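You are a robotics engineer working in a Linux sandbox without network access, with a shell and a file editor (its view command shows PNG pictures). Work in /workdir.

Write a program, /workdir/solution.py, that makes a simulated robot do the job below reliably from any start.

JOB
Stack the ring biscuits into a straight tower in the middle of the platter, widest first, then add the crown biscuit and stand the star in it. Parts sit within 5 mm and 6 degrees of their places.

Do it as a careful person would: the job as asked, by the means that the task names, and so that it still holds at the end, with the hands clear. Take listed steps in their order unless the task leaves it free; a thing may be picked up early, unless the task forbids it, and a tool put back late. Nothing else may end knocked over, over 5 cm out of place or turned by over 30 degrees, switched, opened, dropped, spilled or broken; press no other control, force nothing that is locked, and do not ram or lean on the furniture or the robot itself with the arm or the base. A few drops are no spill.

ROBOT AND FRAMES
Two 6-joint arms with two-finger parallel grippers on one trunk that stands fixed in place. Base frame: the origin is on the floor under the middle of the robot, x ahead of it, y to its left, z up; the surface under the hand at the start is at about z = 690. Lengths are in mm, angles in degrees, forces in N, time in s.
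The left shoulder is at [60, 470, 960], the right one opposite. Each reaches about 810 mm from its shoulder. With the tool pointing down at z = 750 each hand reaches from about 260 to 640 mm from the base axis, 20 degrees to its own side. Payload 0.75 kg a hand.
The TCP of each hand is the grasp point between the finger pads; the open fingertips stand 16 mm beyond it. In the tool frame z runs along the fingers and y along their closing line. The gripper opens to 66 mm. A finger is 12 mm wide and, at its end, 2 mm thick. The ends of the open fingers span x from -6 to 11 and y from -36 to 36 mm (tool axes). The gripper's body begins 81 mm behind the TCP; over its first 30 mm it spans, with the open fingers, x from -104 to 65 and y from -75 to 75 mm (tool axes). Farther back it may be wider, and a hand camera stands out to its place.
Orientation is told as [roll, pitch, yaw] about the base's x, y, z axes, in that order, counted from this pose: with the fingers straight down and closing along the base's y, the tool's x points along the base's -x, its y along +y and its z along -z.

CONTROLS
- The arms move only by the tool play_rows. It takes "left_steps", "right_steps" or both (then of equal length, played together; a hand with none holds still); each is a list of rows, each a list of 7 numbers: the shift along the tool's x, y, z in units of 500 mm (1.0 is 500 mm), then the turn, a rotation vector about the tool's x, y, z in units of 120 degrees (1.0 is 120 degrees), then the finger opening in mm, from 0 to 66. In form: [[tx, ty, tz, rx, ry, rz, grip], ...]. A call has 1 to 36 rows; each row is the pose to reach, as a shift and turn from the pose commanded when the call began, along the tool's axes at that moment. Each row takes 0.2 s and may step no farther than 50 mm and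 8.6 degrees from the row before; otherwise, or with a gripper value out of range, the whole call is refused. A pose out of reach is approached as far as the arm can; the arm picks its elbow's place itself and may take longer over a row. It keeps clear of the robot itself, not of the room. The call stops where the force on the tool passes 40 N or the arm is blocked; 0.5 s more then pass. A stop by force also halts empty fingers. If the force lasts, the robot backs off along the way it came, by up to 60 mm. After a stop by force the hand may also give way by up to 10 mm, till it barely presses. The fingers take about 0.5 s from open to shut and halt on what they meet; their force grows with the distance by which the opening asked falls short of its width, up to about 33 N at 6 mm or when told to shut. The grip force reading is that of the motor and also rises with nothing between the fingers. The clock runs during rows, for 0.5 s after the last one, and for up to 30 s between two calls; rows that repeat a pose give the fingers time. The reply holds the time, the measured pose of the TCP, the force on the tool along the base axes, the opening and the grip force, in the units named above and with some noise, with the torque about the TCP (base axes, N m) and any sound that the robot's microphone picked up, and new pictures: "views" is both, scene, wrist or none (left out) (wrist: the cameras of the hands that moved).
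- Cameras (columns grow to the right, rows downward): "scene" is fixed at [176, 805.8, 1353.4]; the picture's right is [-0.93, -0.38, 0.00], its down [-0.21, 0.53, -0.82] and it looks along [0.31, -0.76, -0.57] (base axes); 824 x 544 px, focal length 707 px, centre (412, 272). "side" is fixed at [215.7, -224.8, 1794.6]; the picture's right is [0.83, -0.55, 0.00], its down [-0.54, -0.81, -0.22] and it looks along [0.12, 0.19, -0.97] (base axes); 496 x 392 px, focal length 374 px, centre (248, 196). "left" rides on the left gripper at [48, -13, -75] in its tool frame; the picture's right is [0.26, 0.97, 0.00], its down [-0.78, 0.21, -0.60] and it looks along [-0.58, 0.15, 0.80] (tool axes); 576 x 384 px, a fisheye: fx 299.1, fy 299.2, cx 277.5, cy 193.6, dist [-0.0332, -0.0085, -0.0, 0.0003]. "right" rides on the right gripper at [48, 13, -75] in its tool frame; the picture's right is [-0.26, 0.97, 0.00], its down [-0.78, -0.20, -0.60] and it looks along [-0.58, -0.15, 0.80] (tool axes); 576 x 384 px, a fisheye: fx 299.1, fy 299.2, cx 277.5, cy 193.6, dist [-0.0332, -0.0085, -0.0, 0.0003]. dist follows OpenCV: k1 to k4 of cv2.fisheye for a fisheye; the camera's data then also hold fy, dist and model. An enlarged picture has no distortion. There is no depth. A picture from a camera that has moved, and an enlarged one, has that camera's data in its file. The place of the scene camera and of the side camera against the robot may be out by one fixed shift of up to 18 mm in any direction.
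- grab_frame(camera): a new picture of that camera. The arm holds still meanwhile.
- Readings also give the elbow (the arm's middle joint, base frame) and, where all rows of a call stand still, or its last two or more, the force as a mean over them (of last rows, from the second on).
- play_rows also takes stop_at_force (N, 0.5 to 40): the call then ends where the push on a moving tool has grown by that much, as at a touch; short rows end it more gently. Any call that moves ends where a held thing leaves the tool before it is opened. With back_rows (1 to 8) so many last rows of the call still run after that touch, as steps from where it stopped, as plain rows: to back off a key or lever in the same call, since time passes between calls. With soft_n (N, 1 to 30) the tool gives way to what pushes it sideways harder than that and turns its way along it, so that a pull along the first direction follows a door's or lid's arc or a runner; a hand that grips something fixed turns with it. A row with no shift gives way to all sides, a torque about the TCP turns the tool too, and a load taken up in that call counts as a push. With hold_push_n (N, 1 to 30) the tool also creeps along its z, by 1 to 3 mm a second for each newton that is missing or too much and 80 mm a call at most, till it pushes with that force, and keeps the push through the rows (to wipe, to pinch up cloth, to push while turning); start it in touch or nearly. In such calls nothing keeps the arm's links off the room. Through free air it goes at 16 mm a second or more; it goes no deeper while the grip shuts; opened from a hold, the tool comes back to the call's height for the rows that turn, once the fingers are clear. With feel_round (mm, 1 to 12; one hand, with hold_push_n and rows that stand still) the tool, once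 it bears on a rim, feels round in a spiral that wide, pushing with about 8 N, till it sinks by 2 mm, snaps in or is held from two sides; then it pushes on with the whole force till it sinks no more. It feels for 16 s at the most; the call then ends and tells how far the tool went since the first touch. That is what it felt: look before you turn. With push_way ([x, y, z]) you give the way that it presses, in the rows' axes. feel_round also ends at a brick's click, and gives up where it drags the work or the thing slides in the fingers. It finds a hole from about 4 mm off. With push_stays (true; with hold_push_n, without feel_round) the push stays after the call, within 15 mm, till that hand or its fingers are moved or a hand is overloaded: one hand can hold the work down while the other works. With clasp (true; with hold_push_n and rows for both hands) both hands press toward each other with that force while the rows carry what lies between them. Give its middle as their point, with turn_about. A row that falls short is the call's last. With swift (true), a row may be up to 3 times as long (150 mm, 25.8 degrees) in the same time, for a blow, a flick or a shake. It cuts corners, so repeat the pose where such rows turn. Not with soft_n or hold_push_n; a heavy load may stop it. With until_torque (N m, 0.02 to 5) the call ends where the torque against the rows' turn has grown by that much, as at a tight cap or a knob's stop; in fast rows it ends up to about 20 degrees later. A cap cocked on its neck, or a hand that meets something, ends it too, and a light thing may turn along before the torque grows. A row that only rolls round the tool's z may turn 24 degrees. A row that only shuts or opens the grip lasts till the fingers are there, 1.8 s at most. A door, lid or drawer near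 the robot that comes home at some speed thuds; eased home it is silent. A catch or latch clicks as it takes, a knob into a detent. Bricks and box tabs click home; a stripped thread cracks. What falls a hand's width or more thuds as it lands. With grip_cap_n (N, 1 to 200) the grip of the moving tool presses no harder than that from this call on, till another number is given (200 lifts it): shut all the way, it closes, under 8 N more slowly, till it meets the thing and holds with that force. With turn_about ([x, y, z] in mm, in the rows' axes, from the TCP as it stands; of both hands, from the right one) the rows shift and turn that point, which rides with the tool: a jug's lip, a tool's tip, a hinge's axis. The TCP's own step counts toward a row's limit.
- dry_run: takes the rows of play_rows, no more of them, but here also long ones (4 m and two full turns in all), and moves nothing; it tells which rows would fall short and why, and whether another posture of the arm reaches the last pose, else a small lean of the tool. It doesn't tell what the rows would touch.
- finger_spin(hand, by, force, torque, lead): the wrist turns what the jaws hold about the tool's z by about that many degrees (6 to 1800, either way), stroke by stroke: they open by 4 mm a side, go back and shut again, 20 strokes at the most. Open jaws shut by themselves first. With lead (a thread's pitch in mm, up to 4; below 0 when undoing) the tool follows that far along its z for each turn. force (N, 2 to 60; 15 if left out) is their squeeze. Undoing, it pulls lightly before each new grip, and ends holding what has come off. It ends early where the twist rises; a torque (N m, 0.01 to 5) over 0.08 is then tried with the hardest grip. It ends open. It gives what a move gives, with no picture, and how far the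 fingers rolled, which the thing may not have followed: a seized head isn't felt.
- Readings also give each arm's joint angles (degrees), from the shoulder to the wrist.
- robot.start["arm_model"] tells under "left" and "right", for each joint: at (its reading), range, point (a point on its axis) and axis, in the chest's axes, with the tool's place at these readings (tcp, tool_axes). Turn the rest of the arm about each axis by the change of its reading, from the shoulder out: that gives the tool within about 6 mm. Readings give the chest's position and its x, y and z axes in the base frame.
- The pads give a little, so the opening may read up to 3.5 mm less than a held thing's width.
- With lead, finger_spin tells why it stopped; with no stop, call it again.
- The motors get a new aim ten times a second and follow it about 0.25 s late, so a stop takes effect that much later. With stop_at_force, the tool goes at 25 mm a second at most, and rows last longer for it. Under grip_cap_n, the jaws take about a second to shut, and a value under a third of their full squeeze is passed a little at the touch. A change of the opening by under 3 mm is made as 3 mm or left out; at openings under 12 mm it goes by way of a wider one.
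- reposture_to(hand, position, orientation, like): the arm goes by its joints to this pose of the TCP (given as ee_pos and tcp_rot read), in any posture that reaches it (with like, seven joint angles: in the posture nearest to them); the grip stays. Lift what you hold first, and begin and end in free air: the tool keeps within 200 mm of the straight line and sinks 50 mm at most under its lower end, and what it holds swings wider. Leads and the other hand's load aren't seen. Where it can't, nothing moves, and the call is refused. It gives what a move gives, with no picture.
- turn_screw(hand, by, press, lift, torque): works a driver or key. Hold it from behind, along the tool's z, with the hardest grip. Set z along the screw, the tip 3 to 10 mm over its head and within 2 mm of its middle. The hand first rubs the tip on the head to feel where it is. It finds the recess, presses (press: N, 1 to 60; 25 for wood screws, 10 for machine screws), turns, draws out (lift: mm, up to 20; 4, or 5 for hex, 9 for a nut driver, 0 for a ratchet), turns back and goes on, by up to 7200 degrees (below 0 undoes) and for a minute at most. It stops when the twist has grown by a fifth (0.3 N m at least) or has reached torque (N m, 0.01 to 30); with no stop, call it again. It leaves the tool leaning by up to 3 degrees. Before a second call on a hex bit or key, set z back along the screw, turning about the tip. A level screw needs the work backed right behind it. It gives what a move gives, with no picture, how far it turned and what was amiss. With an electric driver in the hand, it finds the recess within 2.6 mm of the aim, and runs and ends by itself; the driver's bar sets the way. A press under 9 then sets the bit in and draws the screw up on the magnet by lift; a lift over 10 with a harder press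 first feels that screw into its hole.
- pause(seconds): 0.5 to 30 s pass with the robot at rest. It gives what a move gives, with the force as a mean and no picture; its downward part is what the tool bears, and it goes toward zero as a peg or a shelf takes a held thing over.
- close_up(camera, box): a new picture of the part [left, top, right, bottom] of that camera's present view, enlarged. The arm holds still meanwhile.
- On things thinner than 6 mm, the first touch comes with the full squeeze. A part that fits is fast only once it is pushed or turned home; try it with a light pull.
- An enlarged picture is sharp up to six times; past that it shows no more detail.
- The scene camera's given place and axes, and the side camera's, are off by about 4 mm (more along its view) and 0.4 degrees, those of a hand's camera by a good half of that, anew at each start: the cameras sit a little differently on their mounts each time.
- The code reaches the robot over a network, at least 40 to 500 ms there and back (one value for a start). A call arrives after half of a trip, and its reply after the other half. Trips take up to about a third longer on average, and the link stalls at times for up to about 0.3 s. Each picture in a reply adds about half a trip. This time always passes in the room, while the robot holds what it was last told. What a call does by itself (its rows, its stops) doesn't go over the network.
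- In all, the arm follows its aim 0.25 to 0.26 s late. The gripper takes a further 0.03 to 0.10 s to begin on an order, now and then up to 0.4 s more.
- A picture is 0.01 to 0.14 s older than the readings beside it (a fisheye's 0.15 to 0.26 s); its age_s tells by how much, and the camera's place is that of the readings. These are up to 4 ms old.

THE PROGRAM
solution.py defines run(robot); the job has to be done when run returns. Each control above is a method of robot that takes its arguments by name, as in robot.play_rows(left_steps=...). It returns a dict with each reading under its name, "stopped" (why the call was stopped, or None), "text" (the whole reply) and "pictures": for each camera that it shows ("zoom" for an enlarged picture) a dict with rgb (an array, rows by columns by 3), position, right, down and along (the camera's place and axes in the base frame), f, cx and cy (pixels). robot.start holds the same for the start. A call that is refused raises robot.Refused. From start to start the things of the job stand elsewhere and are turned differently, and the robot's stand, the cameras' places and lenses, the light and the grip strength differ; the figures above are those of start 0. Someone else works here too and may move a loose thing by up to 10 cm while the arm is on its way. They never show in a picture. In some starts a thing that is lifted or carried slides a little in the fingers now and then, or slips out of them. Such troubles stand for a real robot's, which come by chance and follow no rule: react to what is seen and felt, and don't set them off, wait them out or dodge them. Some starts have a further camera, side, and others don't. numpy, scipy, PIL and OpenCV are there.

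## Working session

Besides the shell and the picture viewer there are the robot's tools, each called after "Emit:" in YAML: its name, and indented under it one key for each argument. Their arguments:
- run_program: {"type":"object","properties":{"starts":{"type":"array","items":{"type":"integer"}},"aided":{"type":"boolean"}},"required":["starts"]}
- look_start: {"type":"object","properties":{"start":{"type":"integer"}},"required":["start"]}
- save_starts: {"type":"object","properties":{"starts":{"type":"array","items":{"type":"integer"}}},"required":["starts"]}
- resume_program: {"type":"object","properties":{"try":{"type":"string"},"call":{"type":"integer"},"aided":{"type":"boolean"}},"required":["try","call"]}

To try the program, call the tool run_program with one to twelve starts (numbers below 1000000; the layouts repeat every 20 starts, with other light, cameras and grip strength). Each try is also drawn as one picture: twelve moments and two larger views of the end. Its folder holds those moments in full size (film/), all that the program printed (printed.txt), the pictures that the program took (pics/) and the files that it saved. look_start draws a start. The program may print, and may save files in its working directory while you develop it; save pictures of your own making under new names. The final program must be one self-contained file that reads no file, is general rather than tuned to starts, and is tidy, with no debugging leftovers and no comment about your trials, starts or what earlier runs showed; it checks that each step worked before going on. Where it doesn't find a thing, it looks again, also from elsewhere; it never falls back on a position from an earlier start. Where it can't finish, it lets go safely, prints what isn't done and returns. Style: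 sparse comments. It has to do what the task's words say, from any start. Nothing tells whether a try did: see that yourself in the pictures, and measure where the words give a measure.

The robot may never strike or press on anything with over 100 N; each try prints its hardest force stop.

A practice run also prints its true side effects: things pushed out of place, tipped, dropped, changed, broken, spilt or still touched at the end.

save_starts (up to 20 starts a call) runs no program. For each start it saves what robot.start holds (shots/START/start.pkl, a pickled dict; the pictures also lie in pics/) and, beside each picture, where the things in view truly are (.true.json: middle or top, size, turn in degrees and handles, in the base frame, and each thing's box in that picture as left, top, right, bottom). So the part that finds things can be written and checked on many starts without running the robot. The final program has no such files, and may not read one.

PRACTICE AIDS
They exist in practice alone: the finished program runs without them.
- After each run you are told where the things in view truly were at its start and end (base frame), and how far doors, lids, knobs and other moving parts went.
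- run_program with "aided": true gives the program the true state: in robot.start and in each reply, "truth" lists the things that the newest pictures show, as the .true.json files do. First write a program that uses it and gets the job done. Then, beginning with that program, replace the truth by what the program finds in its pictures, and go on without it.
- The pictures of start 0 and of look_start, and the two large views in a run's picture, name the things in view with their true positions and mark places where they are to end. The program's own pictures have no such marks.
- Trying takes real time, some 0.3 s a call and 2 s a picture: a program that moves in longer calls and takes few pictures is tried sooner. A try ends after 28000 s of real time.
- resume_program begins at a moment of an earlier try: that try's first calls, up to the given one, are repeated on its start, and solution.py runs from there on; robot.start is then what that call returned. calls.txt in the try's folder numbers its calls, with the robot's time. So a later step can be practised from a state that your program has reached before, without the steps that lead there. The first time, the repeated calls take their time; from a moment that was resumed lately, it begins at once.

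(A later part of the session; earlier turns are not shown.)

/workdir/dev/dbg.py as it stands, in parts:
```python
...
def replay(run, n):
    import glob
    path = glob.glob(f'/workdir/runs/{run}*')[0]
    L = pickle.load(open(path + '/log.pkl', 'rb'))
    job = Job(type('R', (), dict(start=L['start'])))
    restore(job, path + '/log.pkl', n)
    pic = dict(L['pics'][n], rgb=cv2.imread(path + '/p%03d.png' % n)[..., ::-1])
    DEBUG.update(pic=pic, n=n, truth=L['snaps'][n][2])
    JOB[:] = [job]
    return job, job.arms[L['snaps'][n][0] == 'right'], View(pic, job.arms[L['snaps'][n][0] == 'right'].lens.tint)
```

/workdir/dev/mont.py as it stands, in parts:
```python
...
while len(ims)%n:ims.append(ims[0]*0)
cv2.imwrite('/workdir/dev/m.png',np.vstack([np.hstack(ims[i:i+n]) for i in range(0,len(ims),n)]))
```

Emit:
run_program:
  starts: [20,23,25,28,31,36]
  aided: true

```text
start 20: the program ran to its end; ended at 2005 s after 1048 calls; force stops 0; side effects: none; picture: runs/026_start20/film.png
truly, at the start (base frame, mm): ring biscuit middle [559.0, 180.0, 708.0], turned -90.0 degrees; ring biscuit middle [414.0, -210.0, 708.0], turned -50.0 degrees; ring biscuit middle [574.0, -200.0, 708.0], turned -10.0 degrees; ring biscuit middle [424.0, 325.0, 708.0], turned 30.0 degrees; ring biscuit middle [569.0, -345.0, 708.0], turned 70.0 degrees; ring biscuit middle [599.0, 357.0, 708.0], turned 105.0 degrees; ring biscuit middle [409.0, 185.0, 708.0], turned 150.0 degrees; ring biscuit middle [354.0, -45.0, 708.0], turned -170.0 degrees; ring biscuit middle [359.0, 70.0, 708.0], turned -130.0 degrees; ring biscuit middle [349.0, -320.0, 708.0], turned -90.0 degrees; ring biscuit middle [324.0, 260.0, 708.0], turned -50.0 degrees; crown biscuit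 middle [324.0, -135.0, 711.0], turned -90.0 degrees; sugar star middle [429.0, -380.0, 737.0], turned -90.0 degrees; long blue board middle [459.0, -10.0, 712.0], turned -90.0 degrees; cake platter middle [509.0, -10.0, 708.0], turned -90.0 degrees; tower leaflet middle [769.0, -37.0, 823.0], turned -90.0 degrees
truly, at the end (base frame, mm): ring biscuit middle [509.0, -10.0, 720.0], turned -72.0 degrees; ring biscuit middle [509.0, -9.0, 733.0], turned 31.0 degrees; ring biscuit middle [509.0, -11.0, 746.0], turned 29.0 degrees; ring biscuit middle [508.0, -10.0, 759.0], turned -80.0 degrees; ring biscuit middle [508.0, -11.0, 772.0], turned 71.0 degrees; ring biscuit middle [509.0, -8.0, 785.0], turned 28.0 degrees; ring biscuit middle [509.0, -11.0, 798.0], turned -153.0 degrees; ring biscuit middle [509.0, -9.0, 811.0], turned -168.0 degrees; ring biscuit middle [510.0, -9.0, 824.0], turned -48.0 degrees; ring biscuit middle [508.0, -9.0, 837.0], turned 9.0 degrees; ring biscuit middle [512.0, -7.0, 850.0], turned 42.0 degrees; crown biscuit middle [510.0, -8.0, 865.0], turned 171.0 degrees; sugar star middle [465.0, -457.0, 698.0], turned 59.0 degrees; floured tray middle [566.0, -675.0, 707.0], turned -90.0 degrees
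[ 73   129s] TROUBLE ring 2 has moved
[236   447s] TROUBLE test drop
[340   668s] TROUBLE the right arm stopped: stopped in row 6 (right hand): the held thing left the tool; the commanded pose is now the measured one
[410   821s] TROUBLE test drop
[528  1097s] TROUBLE test drop
[602  1214s] TROUBLE the stem did not go in
[640  1272s] TROUBLE the stem did not go in
[650  1300s] TROUBLE star cannot be set down as it is held
[739  1448s] TROUBLE the stem did not go in
[776  1501s] TROUBLE the stem did not go in
[786  1531s] TROUBLE star cannot be set down as it is held
[869  1687s] TROUBLE the stem did not go in
[904  1739s] TROUBLE the stem did not go in
Stopped: star is nowhere to be seen. Not in place: star
[1048  2005s] END cpu 109

start 23: the program ran to its end; ended at 1236 s after 693 calls; force stops 0; side effects: none; picture: runs/026_start23/film.png
truly, at the start (base frame, mm): ring biscuit middle [609.0, 180.0, 708.0], turned -90.0 degrees; ring biscuit middle [464.0, -210.0, 708.0], turned -50.0 degrees; ring biscuit middle [624.0, -200.0, 708.0], turned -10.0 degrees; ring biscuit middle [504.0, 341.0, 708.0], turned -27.0 degrees; ring biscuit middle [619.0, -345.0, 708.0], turned 70.0 degrees; ring biscuit middle [655.0, 371.0, 708.0], turned 25.0 degrees; ring biscuit middle [459.0, 185.0, 708.0], turned 150.0 degrees; ring biscuit middle [404.0, -45.0, 708.0], turned -170.0 degrees; ring biscuit middle [409.0, 70.0, 708.0], turned -130.0 degrees; ring biscuit middle [399.0, -320.0, 708.0], turned -90.0 degrees; ring biscuit middle [374.0, 260.0, 708.0], turned -50.0 degrees; crown biscuit middle [374.0, -135.0, 711.0], turned -90.0 degrees; sugar star middle [479.0, -380.0, 737.0], turned -90.0 degrees; long blue board middle [509.0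, -10.0, 712.0], turned -90.0 degrees; cake platter middle [559.0, -10.0, 708.0], turned -90.0 degrees
truly, at the end (base frame, mm): ring biscuit middle [559.0, -10.0, 720.0], turned -61.0 degrees; ring biscuit middle [559.0, -10.0, 733.0], turned -99.0 degrees; ring biscuit middle [559.0, -11.0, 746.0], turned 39.0 degrees; ring biscuit middle [558.0, -10.0, 759.0], turned -145.0 degrees; ring biscuit middle [558.0, -10.0, 772.0], turned 53.0 degrees; ring biscuit middle [558.0, -10.0, 785.0], turned -52.0 degrees; ring biscuit middle [557.0, -10.0, 798.0], turned -130.0 degrees; ring biscuit middle [559.0, -10.0, 811.0], turned -133.0 degrees; ring biscuit middle [559.0, -10.0, 824.0], turned -126.0 degrees; ring biscuit middle [558.0, -11.0, 837.0], turned 38.0 degrees; ring biscuit middle [558.0, -12.0, 850.0], turned -169.0 degrees; crown biscuit middle [559.0, -12.0, 865.0], turned -175.0 degrees; sugar star middle [474.0, -185.0, 714.0], turned -2.0 degrees; floured tray middle [612.0, -679.0, 707.0], turned -89.0 degrees
[204   367s] TROUBLE test drop
[328   609s] TROUBLE test drop
[408   774s] TROUBLE test drop
[465   866s] TROUBLE the stem did not go in
[497   919s] TROUBLE the stem did not go in
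[527   956s] TROUBLE the stem did not go in
[553   994s] TROUBLE the stem did not go in
[593  1042s] TROUBLE the stem did not go in
[602  1067s] TROUBLE star cannot be set down as it is held
[639  1138s] TROUBLE star is out of reach
[648  1156s] TROUBLE star is out of reach
[656  1170s] TROUBLE star is out of reach
[664  1184s] TROUBLE star is out of reach
[672  1198s] TROUBLE star is out of reach
[680  1211s] TROUBLE star is out of reach
[688  1225s] TROUBLE star is out of reach
Stopped: star is out of reach. Not in place: star
[693  1236s] END cpu 77

start 25: the program ran to its end; ended at 1104 s after 566 calls; force stops 0; side effects: none; picture: runs/026_start25/film.png
truly, at the start (base frame, mm): ring biscuit middle [459.0, 230.0, 708.0], turned -90.0 degrees; ring biscuit middle [314.0, -160.0, 708.0], turned -50.0 degrees; ring biscuit middle [474.0, -150.0, 708.0], turned -10.0 degrees; ring biscuit middle [354.0, 404.0, 708.0], turned 87.0 degrees; ring biscuit middle [469.0, -295.0, 708.0], turned 70.0 degrees; ring biscuit middle [492.0, 458.0, 708.0], turned -88.0 degrees; ring biscuit middle [309.0, 235.0, 708.0], turned 150.0 degrees; ring biscuit middle [254.0, 5.0, 708.0], turned -170.0 degrees; ring biscuit middle [259.0, 120.0, 708.0], turned -130.0 degrees; ring biscuit middle [249.0, -270.0, 708.0], turned -90.0 degrees; ring biscuit middle [224.0, 310.0, 708.0], turned -50.0 degrees; crown biscuit middle [224.0, -85.0, 711.0], turned -90.0 degrees; sugar star middle [329.0, -330.0, 737.0], turned -90.0 degrees; cake platter middle [409.0, 40.0, 708.0], turned -90.0 degrees; long blue board middle [359.0, 40.0, 712.0], turned -90.0 degrees; tower leaflet middle [671.0, 77.0, 823.0], turned -90.0 degrees
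truly, at the end (base frame, mm): ring biscuit middle [409.0, 41.0, 720.0], turned -131.0 degrees; ring biscuit middle [410.0, 41.0, 733.0], turned -108.0 degrees; ring biscuit middle [408.0, 40.0, 746.0], turned -8.0 degrees; ring biscuit middle [409.0, 41.0, 759.0], turned 88.0 degrees; ring biscuit middle [408.0, 40.0, 772.0], turned 145.0 degrees; ring biscuit middle [409.0, 40.0, 785.0], turned -133.0 degrees; ring biscuit middle [409.0, 40.0, 798.0], turned 164.0 degrees; ring biscuit middle [409.0, 41.0, 811.0], turned -178.0 degrees; ring biscuit middle [409.0, 39.0, 824.0], turned -139.0 degrees; ring biscuit middle [409.0, 40.0, 837.0], turned 89.0 degrees; ring biscuit middle [409.0, 40.0, 850.0], turned 161.0 degrees; crown biscuit middle [409.0, 40.0, 865.0], turned -95.0 degrees; sugar star middle [519.0, -139.0, 714.0], turned -6.0 degrees; floured tray middle [467.0, -612.0, 707.0], turned -87.0 degrees
[ 46    75s] TROUBLE ring 1 has moved
[193   340s] TROUBLE the left arm stopped: stopped in row 8 (left hand): the held thing left the tool; the commanded pose is now the measured one
[242   431s] TROUBLE test drop
[372   720s] TROUBLE test drop
[456   904s] TROUBLE test drop
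[480   950s] TROUBLE star is out of reach
[489   968s] TROUBLE star is out of reach
[497   982s] TROUBLE star is out of reach
[505   996s] TROUBLE star is out of reach
[513  1010s] TROUBLE star is out of reach
[521  1024s] TROUBLE star is out of reach
[529  1038s] TROUBLE star is out of reach
[537  1051s] TROUBLE star is out of reach
[545  1065s] TROUBLE star is out of reach
[553  1079s] TROUBLE star is out of reach
[561  1092s] TROUBLE star is out of reach
Stopped: star is out of reach. Not in place: star
[566  1104s] END cpu 80

start 28: the program ran to its end; ended at 1380 s after 603 calls; force stops 0; side effects: none; picture: runs/026_start28/film.png
truly, at the start (base frame, mm): ring biscuit middle [609.0, 180.0, 708.0], turned -90.0 degrees; ring biscuit middle [464.0, -210.0, 708.0], turned -50.0 degrees; ring biscuit middle [624.0, -200.0, 708.0], turned -10.0 degrees; ring biscuit middle [474.0, 325.0, 708.0], turned 30.0 degrees; ring biscuit middle [619.0, -345.0, 708.0], turned 70.0 degrees; ring biscuit middle [664.0, 368.0, 708.0], turned -176.0 degrees; ring biscuit middle [459.0, 185.0, 708.0], turned 150.0 degrees; ring biscuit middle [404.0, -45.0, 708.0], turned -170.0 degrees; ring biscuit middle [409.0, 70.0, 708.0], turned -130.0 degrees; ring biscuit middle [399.0, -320.0, 708.0], turned -90.0 degrees; ring biscuit middle [374.0, 260.0, 708.0], turned -50.0 degrees; crown biscuit middle [374.0, -135.0, 711.0], turned -90.0 degrees; sugar star middle [479.0, -380.0, 737.0], turned -90.0 degrees; long blue board middle [509.0, -10.0, 712.0], turned -90.0 degrees; cake platter middle [559.0, -10.0, 708.0], turned -90.0 degrees
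truly, at the end (base frame, mm): ring biscuit middle [557.0, -10.0, 720.0], turned -60.0 degrees; ring biscuit middle [558.0, -11.0, 733.0], turned -109.0 degrees; ring biscuit middle [559.0, -11.0, 746.0], turned 39.0 degrees; ring biscuit middle [558.0, -10.0, 759.0], turned 98.0 degrees; ring biscuit middle [558.0, -12.0, 772.0], turned 137.0 degrees; ring biscuit middle [560.0, -10.0, 785.0], turned 107.0 degrees; ring biscuit middle [559.0, -12.0, 798.0], turned -133.0 degrees; ring biscuit middle [560.0, -11.0, 811.0], turned -122.0 degrees; ring biscuit middle [560.0, -9.0, 824.0], turned -97.0 degrees; ring biscuit middle [559.0, -9.0, 837.0], turned 40.0 degrees; ring biscuit middle [559.0, -10.0, 850.0], turned -161.0 degrees; crown biscuit middle [560.0, -10.0, 865.0], turned 136.0 degrees; sugar star middle [469.0, -187.0, 714.0], turned 0.0 degrees; floured tray middle [604.0, -667.0, 707.0], turned -92.0 degrees
[206   447s] TROUBLE test drop
[371   838s] TROUBLE test drop
[483  1120s] TROUBLE test drop
[501  1161s] TROUBLE star is out of reach
[510  1182s] TROUBLE star is out of reach
[518  1199s] TROUBLE star is out of reach
[526  1216s] TROUBLE star is out of reach
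[534  1232s] TROUBLE star is out of reach
[542  1249s] TROUBLE star is out of reach
[550  1266s] TROUBLE star is out of reach
[558  1282s] TROUBLE star is out of reach
[566  1299s] TROUBLE star is out of reach
[574  1316s] TROUBLE star is out of reach
[582  1332s] TROUBLE star is out of reach
[590  1350s] TROUBLE star is out of reach
[598  1366s] TROUBLE star is out of reach
Stopped: star is out of reach. Not in place: star
[603  1380s] END cpu 74

start 31: the program ran to its end; ended at 1340 s after 605 calls; force stops 0; side effects: none; picture: runs/026_start31/film.png
truly, at the start (base frame, mm): ring biscuit middle [509.0, 280.0, 708.0], turned -90.0 degrees; ring biscuit middle [364.0, -110.0, 708.0], turned -50.0 degrees; ring biscuit middle [524.0, -100.0, 708.0], turned -10.0 degrees; ring biscuit middle [374.0, 425.0, 708.0], turned 30.0 degrees; ring biscuit middle [519.0, -245.0, 708.0], turned 70.0 degrees; ring biscuit middle [606.0, 438.0, 707.0], turned -177.0 degrees; ring biscuit middle [359.0, 285.0, 708.0], turned 150.0 degrees; ring biscuit middle [304.0, 55.0, 708.0], turned -170.0 degrees; ring biscuit middle [309.0, 170.0, 708.0], turned -130.0 degrees; ring biscuit middle [299.0, -220.0, 708.0], turned -90.0 degrees; ring biscuit middle [274.0, 360.0, 708.0], turned -50.0 degrees; crown biscuit middle [274.0, -35.0, 711.0], turned -90.0 degrees; sugar star middle [379.0, -280.0, 737.0], turned -90.0 degrees; long blue board middle [409.0, 90.0, 712.0], turned -90.0 degrees; cake platter middle [459.0, 90.0, 708.0], turned -90.0 degrees
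truly, at the end (base frame, mm): ring biscuit middle [460.0, 89.0, 720.0], turned -111.0 degrees; ring biscuit middle [459.0, 89.0, 733.0], turned -130.0 degrees; ring biscuit middle [458.0, 89.0, 746.0], turned -39.0 degrees; ring biscuit middle [460.0, 89.0, 759.0], turned -31.0 degrees; ring biscuit middle [460.0, 89.0, 772.0], turned 178.0 degrees; ring biscuit middle [459.0, 90.0, 785.0], turned 123.0 degrees; ring biscuit middle [460.0, 90.0, 798.0], turned 167.0 degrees; ring biscuit middle [461.0, 90.0, 811.0], turned -146.0 degrees; ring biscuit middle [459.0, 89.0, 824.0], turned -103.0 degrees; ring biscuit middle [461.0, 87.0, 837.0], turned 38.0 degrees; ring biscuit middle [460.0, 88.0, 850.0], turned -159.0 degrees; crown biscuit middle [457.0, 90.0, 865.0], turned 22.0 degrees; sugar star middle [350.0, -82.0, 710.0], turned 40.0 degrees; floured tray middle [514.0, -562.0, 707.0], turned -93.0 degrees
[ 60   125s] TROUBLE ring 2 has moved
[121   260s] TROUBLE the left arm stopped: stopped in row 4 (left hand): the held thing left the tool; the commanded pose is now the measured one
[283   633s] TROUBLE test drop
[390   881s] TROUBLE test drop
[502  1123s] TROUBLE test drop
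[518  1159s] TROUBLE star is out of reach
[536  1202s] TROUBLE missed star
[541  1210s] TROUBLE star is out of reach
[547  1223s] TROUBLE star is out of reach
[553  1234s] TROUBLE star is out of reach
[559  1245s] TROUBLE star is out of reach
[565  1256s] TROUBLE star is out of reach
[571  1266s] TROUBLE star is out of reach
[577  1277s] TROUBLE star is out of reach
[595  1318s] TROUBLE missed star
[600  1326s] TROUBLE star is out of reach
Stopped: star is out of reach. Not in place: star
[605  1340s] END cpu 67

start 36: the program ran to its end; ended at 1967 s after 932 calls; force stops 0; side effects: none; picture: runs/026_start36/film.png
truly, at the start (base frame, mm): ring biscuit middle [609.0, 230.0, 708.0], turned -90.0 degrees; ring biscuit middle [464.0, -160.0, 708.0], turned -50.0 degrees; ring biscuit middle [624.0, -150.0, 708.0], turned -10.0 degrees; ring biscuit middle [474.0, 375.0, 708.0], turned 30.0 degrees; ring biscuit middle [619.0, -295.0, 708.0], turned 70.0 degrees; ring biscuit middle [641.0, 398.0, 708.0], turned -171.0 degrees; ring biscuit middle [459.0, 235.0, 708.0], turned 150.0 degrees; ring biscuit middle [404.0, 5.0, 708.0], turned -170.0 degrees; ring biscuit middle [409.0, 120.0, 708.0], turned -130.0 degrees; ring biscuit middle [399.0, -270.0, 708.0], turned -90.0 degrees; ring biscuit middle [374.0, 310.0, 708.0], turned -50.0 degrees; crown biscuit middle [374.0, -85.0, 711.0], turned -90.0 degrees; sugar star middle [479.0, -330.0, 737.0], turned -90.0 degrees; long blue board middle [509.0, 40.0, 712.0], turned -90.0 degrees; cake platter middle [559.0, 40.0, 708.0], turned -90.0 degrees
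truly, at the end (base frame, mm): ring biscuit middle [558.0, 40.0, 720.0], turned -69.0 degrees; ring biscuit middle [559.0, 39.0, 733.0], turned -129.0 degrees; ring biscuit middle [560.0, 40.0, 746.0], turned 38.0 degrees; ring biscuit middle [559.0, 39.0, 759.0], turned 68.0 degrees; ring biscuit middle [558.0, 40.0, 772.0], turned 151.0 degrees; ring biscuit middle [559.0, 40.0, 785.0], turned 120.0 degrees; ring biscuit middle [558.0, 40.0, 798.0], turned -160.0 degrees; ring biscuit middle [558.0, 41.0, 811.0], turned 172.0 degrees; ring biscuit middle [558.0, 40.0, 824.0], turned -89.0 degrees; ring biscuit middle [560.0, 39.0, 837.0], turned 32.0 degrees; ring biscuit middle [559.0, 39.0, 850.0], turned 31.0 degrees; crown biscuit middle [559.0, 38.0, 865.0], turned -18.0 degrees; sugar star middle [574.0, -155.0, 727.0], turned 163.0 degrees; floured tray middle [608.0, -612.0, 707.0], turned -90.0 degrees
[233   446s] TROUBLE test drop
[366   744s] TROUBLE the right arm stopped: stopped in row 7 (right hand): the held thing left the tool; the commanded pose is now the measured one
[443   904s] TROUBLE test drop
[550  1160s] TROUBLE test drop
[604  1273s] TROUBLE star is out of reach
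[613  1293s] TROUBLE star is out of reach
[661  1396s] TROUBLE star is out of reach
[709  1498s] TROUBLE star is out of reach
[757  1600s] TROUBLE star is out of reach
[803  1699s] TROUBLE star is out of reach
[811  1713s] TROUBLE star is out of reach
[819  1728s] TROUBLE star is out of reach
[865  1827s] TROUBLE star is out of reach
[873  1842s] TROUBLE star is out of reach
[919  1940s] TROUBLE star is out of reach
[927  1955s] TROUBLE star is out of reach
Stopped: star is out of reach. Not in place: star
[932  1967s] END cpu 120
```

```bash
cd /workdir; cat > dev/sd.sh <<'EOF'
#!/bin/sh
# sd.sh RUN : events after the star drop
sed -n '/DROPPED star/,$p' /workdir/runs/$1/dbg.txt | grep -E "PLAN|PICKED|TROUBLE|grip|star known|PLACED|MEET|PASSED|\+ \['star" | cut -c1-${3:-165} | head -${2:-14}
EOF
for s in 20 23 25 28 31 36; do echo == $s; sh dev/sd.sh 026_start$s 9; done; python - <<'EOF'
import pickle
for s in (20,23,25,28,31,36):
    L=pickle.load(open(f'/workdir/runs/026_start{s}/log.pkl','rb'))
    last=None
    for n,(name,kw,r) in enumerate(L['calls']):
        for t in r.get('truth') or []:
            if 'star' in t['name'] and t['tilt']>30 and t['centre'][2]<740:
                k=(tuple(t['centre']),t['tilt'],t['yaw'])
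                if k!=last: print(s,n+1,k,t['foot_top_z'],t['size'])
                last=k
EOF
```

```text
== 20
[528  1097s] TROUBLE test drop
[531  1102s]   grip right 11 10.8 0.1
[535  1108s]   look right cam [ 0.   0.1  0.1 -0.  -0.   0. ] + ['star'] - [] [] 0.8s
[544  1130s] PLAN star 18.0 right lean 0 aside -13 open 52 spin 180 to [504.3 -16.9 889.8]
[552  1152s]   grip right 0 6.2 25.5
[553  1156s] PICKED star
[553  1156s]     star known [ 400.6 -195.9  766.2] tilt 76.1 ('true', [393.0, -188.0, 765.0], 74, [738.0, 791.0])
[602  1214s] TROUBLE the stem did not go in
[640  1272s] TROUBLE the stem did not go in
== 23
[408   774s] TROUBLE test drop
[411   778s]   grip right 11 11.0 0.1
[417   788s]   look right cam [ 0.1 -0.4 -0.1 -0.1 -0.  -0. ] + ['star'] - [] [] 0.8s
[426   807s] PLAN star 19.6 right lean 0 aside -14 open 52 spin 180 to [555.3 -11.  890. ]
[434   828s]   grip right 0 6.7 17.7
[435   833s] PICKED star
[435   833s]     star known [ 476.9 -186.5  766.5] tilt 76.2 ('true', [473.0, -185.0, 765.0], 72, [737.0, 793.0])
[465   866s] TROUBLE the stem did not go in
[497   919s] TROUBLE the stem did not go in
== 25
[456   904s] TROUBLE test drop
[459   907s]   grip right 11 11.0 0.1
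[471   929s]   look right cam [ 0.   0.   0.1  0.  -0.1 -0. ] + ['star'] - [] [] 0.8s
[480   950s] PLAN star inf
[480   950s] TROUBLE star is out of reach
[489   968s]   look right cam [-0.1  0.2  0.   0.1  0.  -0. ] + ['star'] - [] [] 0.9s
[489   968s] PLAN star inf
[489   968s] TROUBLE star is out of reach
[497   982s]   look right cam [ 0.  -0.  -0.1 -0.  -0.   0. ] + ['star'] - [] [] 1.0s
== 28
[483  1120s] TROUBLE test drop
[486  1125s]   grip right 11 10.9 0.0
[492  1137s]   look right cam [ 0.1  0.  -0.1  0.  -0.   0. ] + ['star'] - [] [] 0.8s
[501  1161s] PLAN star inf
[501  1161s] TROUBLE star is out of reach
[510  1182s]   look right cam [ 0.1 -0.2 -0.1 -0.   0.  -0. ] + ['star'] - [] [] 0.7s
[510  1182s] PLAN star inf
[510  1182s] TROUBLE star is out of reach
[518  1199s]   look right cam [ 0.1 -0.  -0.   0.   0.  -0. ] + ['star'] - [] [] 0.8s
== 31
[502  1123s] TROUBLE test drop
[505  1128s]   grip right 12 11.5 0.1
[509  1136s]   look right cam [-0.  -0.1  0.   0.   0.   0.1] + ['star'] - [] [] 0.8s
[518  1159s] PLAN star inf
[518  1159s] TROUBLE star is out of reach
[525  1175s]   look right cam [-0.1 -0.   0.2 -0.  -0.   0. ] + ['star'] - [] [] 0.8s
[525  1175s] PLAN star 20.2 right lean -0 aside 14 open 52 spin 0 to [455.6  82.8 892.3]
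[536  1202s]   grip right 0 0.0 25.3
[536  1202s] TROUBLE missed star
== 36
[550  1160s] TROUBLE test drop
[553  1164s]   grip right 11 11.0 0.2
[595  1251s]   look right cam [ 0.   0.  -0.3 -0.1  0.  -0. ] + ['star'] - [] [] 0.8s
[604  1273s] PLAN star inf
[604  1273s] TROUBLE star is out of reach
[613  1293s]   look right cam [ 0.  -0.  -0.1 -0.  -0.   0. ] + ['star'] - [] [] 1.0s
[613  1293s] PLAN star inf
[613  1293s] TROUBLE star is out of reach
[661  1396s]   look right cam [-0.1 -0.   0.   0.  -0.   0. ] + ['star'] - [] [] 0.9s
20 527 ((394.0, -188.0, 714.0), 72, -3.0) [687.0, 740.0] [36.0, 16.0, 63.0]
20 552 ((393.0, -188.0, 715.0), 74, 26.0) [688.0, 742.0] [36.0, 16.0, 63.0]
20 648 ((394.0, -188.0, 717.0), 74, 25.0) [690.0, 744.0] [36.0, 16.0, 63.0]
20 649 ((393.0, -186.0, 714.0), 72, -2.0) [687.0, 740.0] [36.0, 16.0, 63.0]
20 694 ((391.0, -187.0, 715.0), 72, 32.0) [687.0, 743.0] [36.0, 16.0, 63.0]
20 784 ((392.0, -186.0, 716.0), 67, 27.0) [686.0, 746.0] [36.0, 16.0, 63.0]
20 785 ((394.0, -184.0, 714.0), 72, 0.0) [687.0, 740.0] [36.0, 16.0, 63.0]
20 834 ((394.0, -183.0, 714.0), 72, 35.0) [686.0, 742.0] [36.0, 16.0, 63.0]
20 952 ((465.0, -457.0, 698.0), 98, 59.0) [684.0, 712.0] [36.0, 16.0, 63.0]
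23 407 ((473.0, -186.0, 714.0), 72, 1.0) [687.0, 740.0] [36.0, 16.0, 63.0]
23 434 ((473.0, -185.0, 714.0), 72, -17.0) [686.0, 741.0] [36.0, 16.0, 63.0]
23 600 ((473.0, -184.0, 716.0), 71, -20.0) [688.0, 744.0] [36.0, 16.0, 63.0]
23 601 ((474.0, -185.0, 714.0), 72, -2.0) [687.0, 740.0] [36.0, 16.0, 63.0]
25 455 ((519.0, -139.0, 714.0), 72, -6.0) [687.0, 740.0] [36.0, 16.0, 63.0]
28 482 ((469.0, -187.0, 714.0), 72, 0.0) [687.0, 740.0] [36.0, 16.0, 63.0]
31 501 ((360.0, -104.0, 710.0), 98, 75.0) [696.0, 724.0] [36.0, 16.0, 63.0]
31 536 ((339.0, -97.0, 710.0), 98, -32.0) [696.0, 724.0] [36.0, 16.0, 63.0]
31 595 ((350.0, -82.0, 710.0), 98, 40.0) [696.0, 724.0] [36.0, 16.0, 63.0]
36 549 ((574.0, -155.0, 727.0), 144, 163.0) [691.0, 764.0] [36.0, 16.0, 63.0]
```

```bash
cd /workdir; cat > dev/mm.py <<'EOF'
import sys,cv2,numpy as np,glob
ims=[]
for a in sys.argv[1:]:
    run,n=a.split(':');d=glob.glob(f'/workdir/runs/{run}*')[0]
    f=f'{d}/p{int(n[1:]):03d}.png' if n[0]=='p' else f'{d}/o{int(n):03d}.jpg'
    im=cv2.imread(f)
    if im is None: print('no',a);continue
    S=390;k=min(S/im.shape[0],S*(1 if im.shape[1]<1.1*im.shape[0] else 1)/im.shape[1]);im=cv2.resize(im,None,fx=k,fy=k,interpolation=cv2.INTER_AREA)
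    c=np.zeros((S,S,3),np.uint8);c[:im.shape[0],:im.shape[1]]=im[:S,:S];cv2.putText(c,a,(4,16),0,.5,(0,255,255),1);ims.append(c)
while len(ims)%4:ims.append(ims[0]*0)
cv2.imwrite('/workdir/dev/m.png',np.vstack([np.hstack(ims[i:i+4]) for i in range(0,len(ims),4)]))
EOF
for s in 20 28 31 36; do sed -n '/DROPPED star/,$p' runs/026_start$s/dbg.txt | grep peer | head -3 | cut -c1-150; done; python dev/mm.py 026_start20:541 026_start20:544 026_start28:498 026_start28:501 026_start31:515 026_start31:518 026_start36:601 026_start36:604 026_start20:548 026_start20:559 026_start20:570 026_start20:601
```

```text
[558  1166s]   peer left [52.9 48.7 55.6] rel [-0.6 -0.4 73.8] [-0.2 -1.9] yaw -90 true [([510.0, -11.0, 925.0], 1, 1.0), ([511.0, -10.0, 865.0], 0, 1
[559  1166s]   peer right [11. 21. 50.] rel [-0.9  0.2 74.1] [-0.2 -2. ] yaw -89 true [([510.0, -11.0, 925.0], 1, 1.0), ([511.0, -10.0, 865.0], 0, 111
[560  1166s]   peer left [53.6 49.7 55.6] rel [-1.6  0.4 73.9] [-0.8 -1.7] yaw -90 true [([510.0, -11.0, 925.0], 1, 1.0), ([511.0, -10.0, 865.0], 0, 1
no 026_start20:541
no 026_start28:498
no 026_start31:515
no 026_start36:601
no 026_start20:548[ WARN:0@0.008] global loadsave.cpp:275 findDecoder imread_('/workdir/runs/026_start20/o541.jpg'): can't open/read file: check file path/integrity
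[ WARN:0@0.017] global loadsave.cpp:275 findDecoder imread_('/workdir/runs/026_start28/o498.jpg'): can't open/read file: check file path/integrity
[ WARN:0@0.023] global loadsave.cpp:275 findDecoder imread_('/workdir/runs/026_start31/o515.jpg'): can't open/read file: check file path/integrity
[ WARN:0@0.030] global loadsave.cpp:275 findDecoder imread_('/workdir/runs/026_start36/o601.jpg'): can't open/read file: check file path/integrity
[ WARN:0@0.037] global loadsave.cpp:275 findDecoder imread_('/workdir/runs/026_start20/o548.jpg'): can't open/read file: check file path/integrity
```

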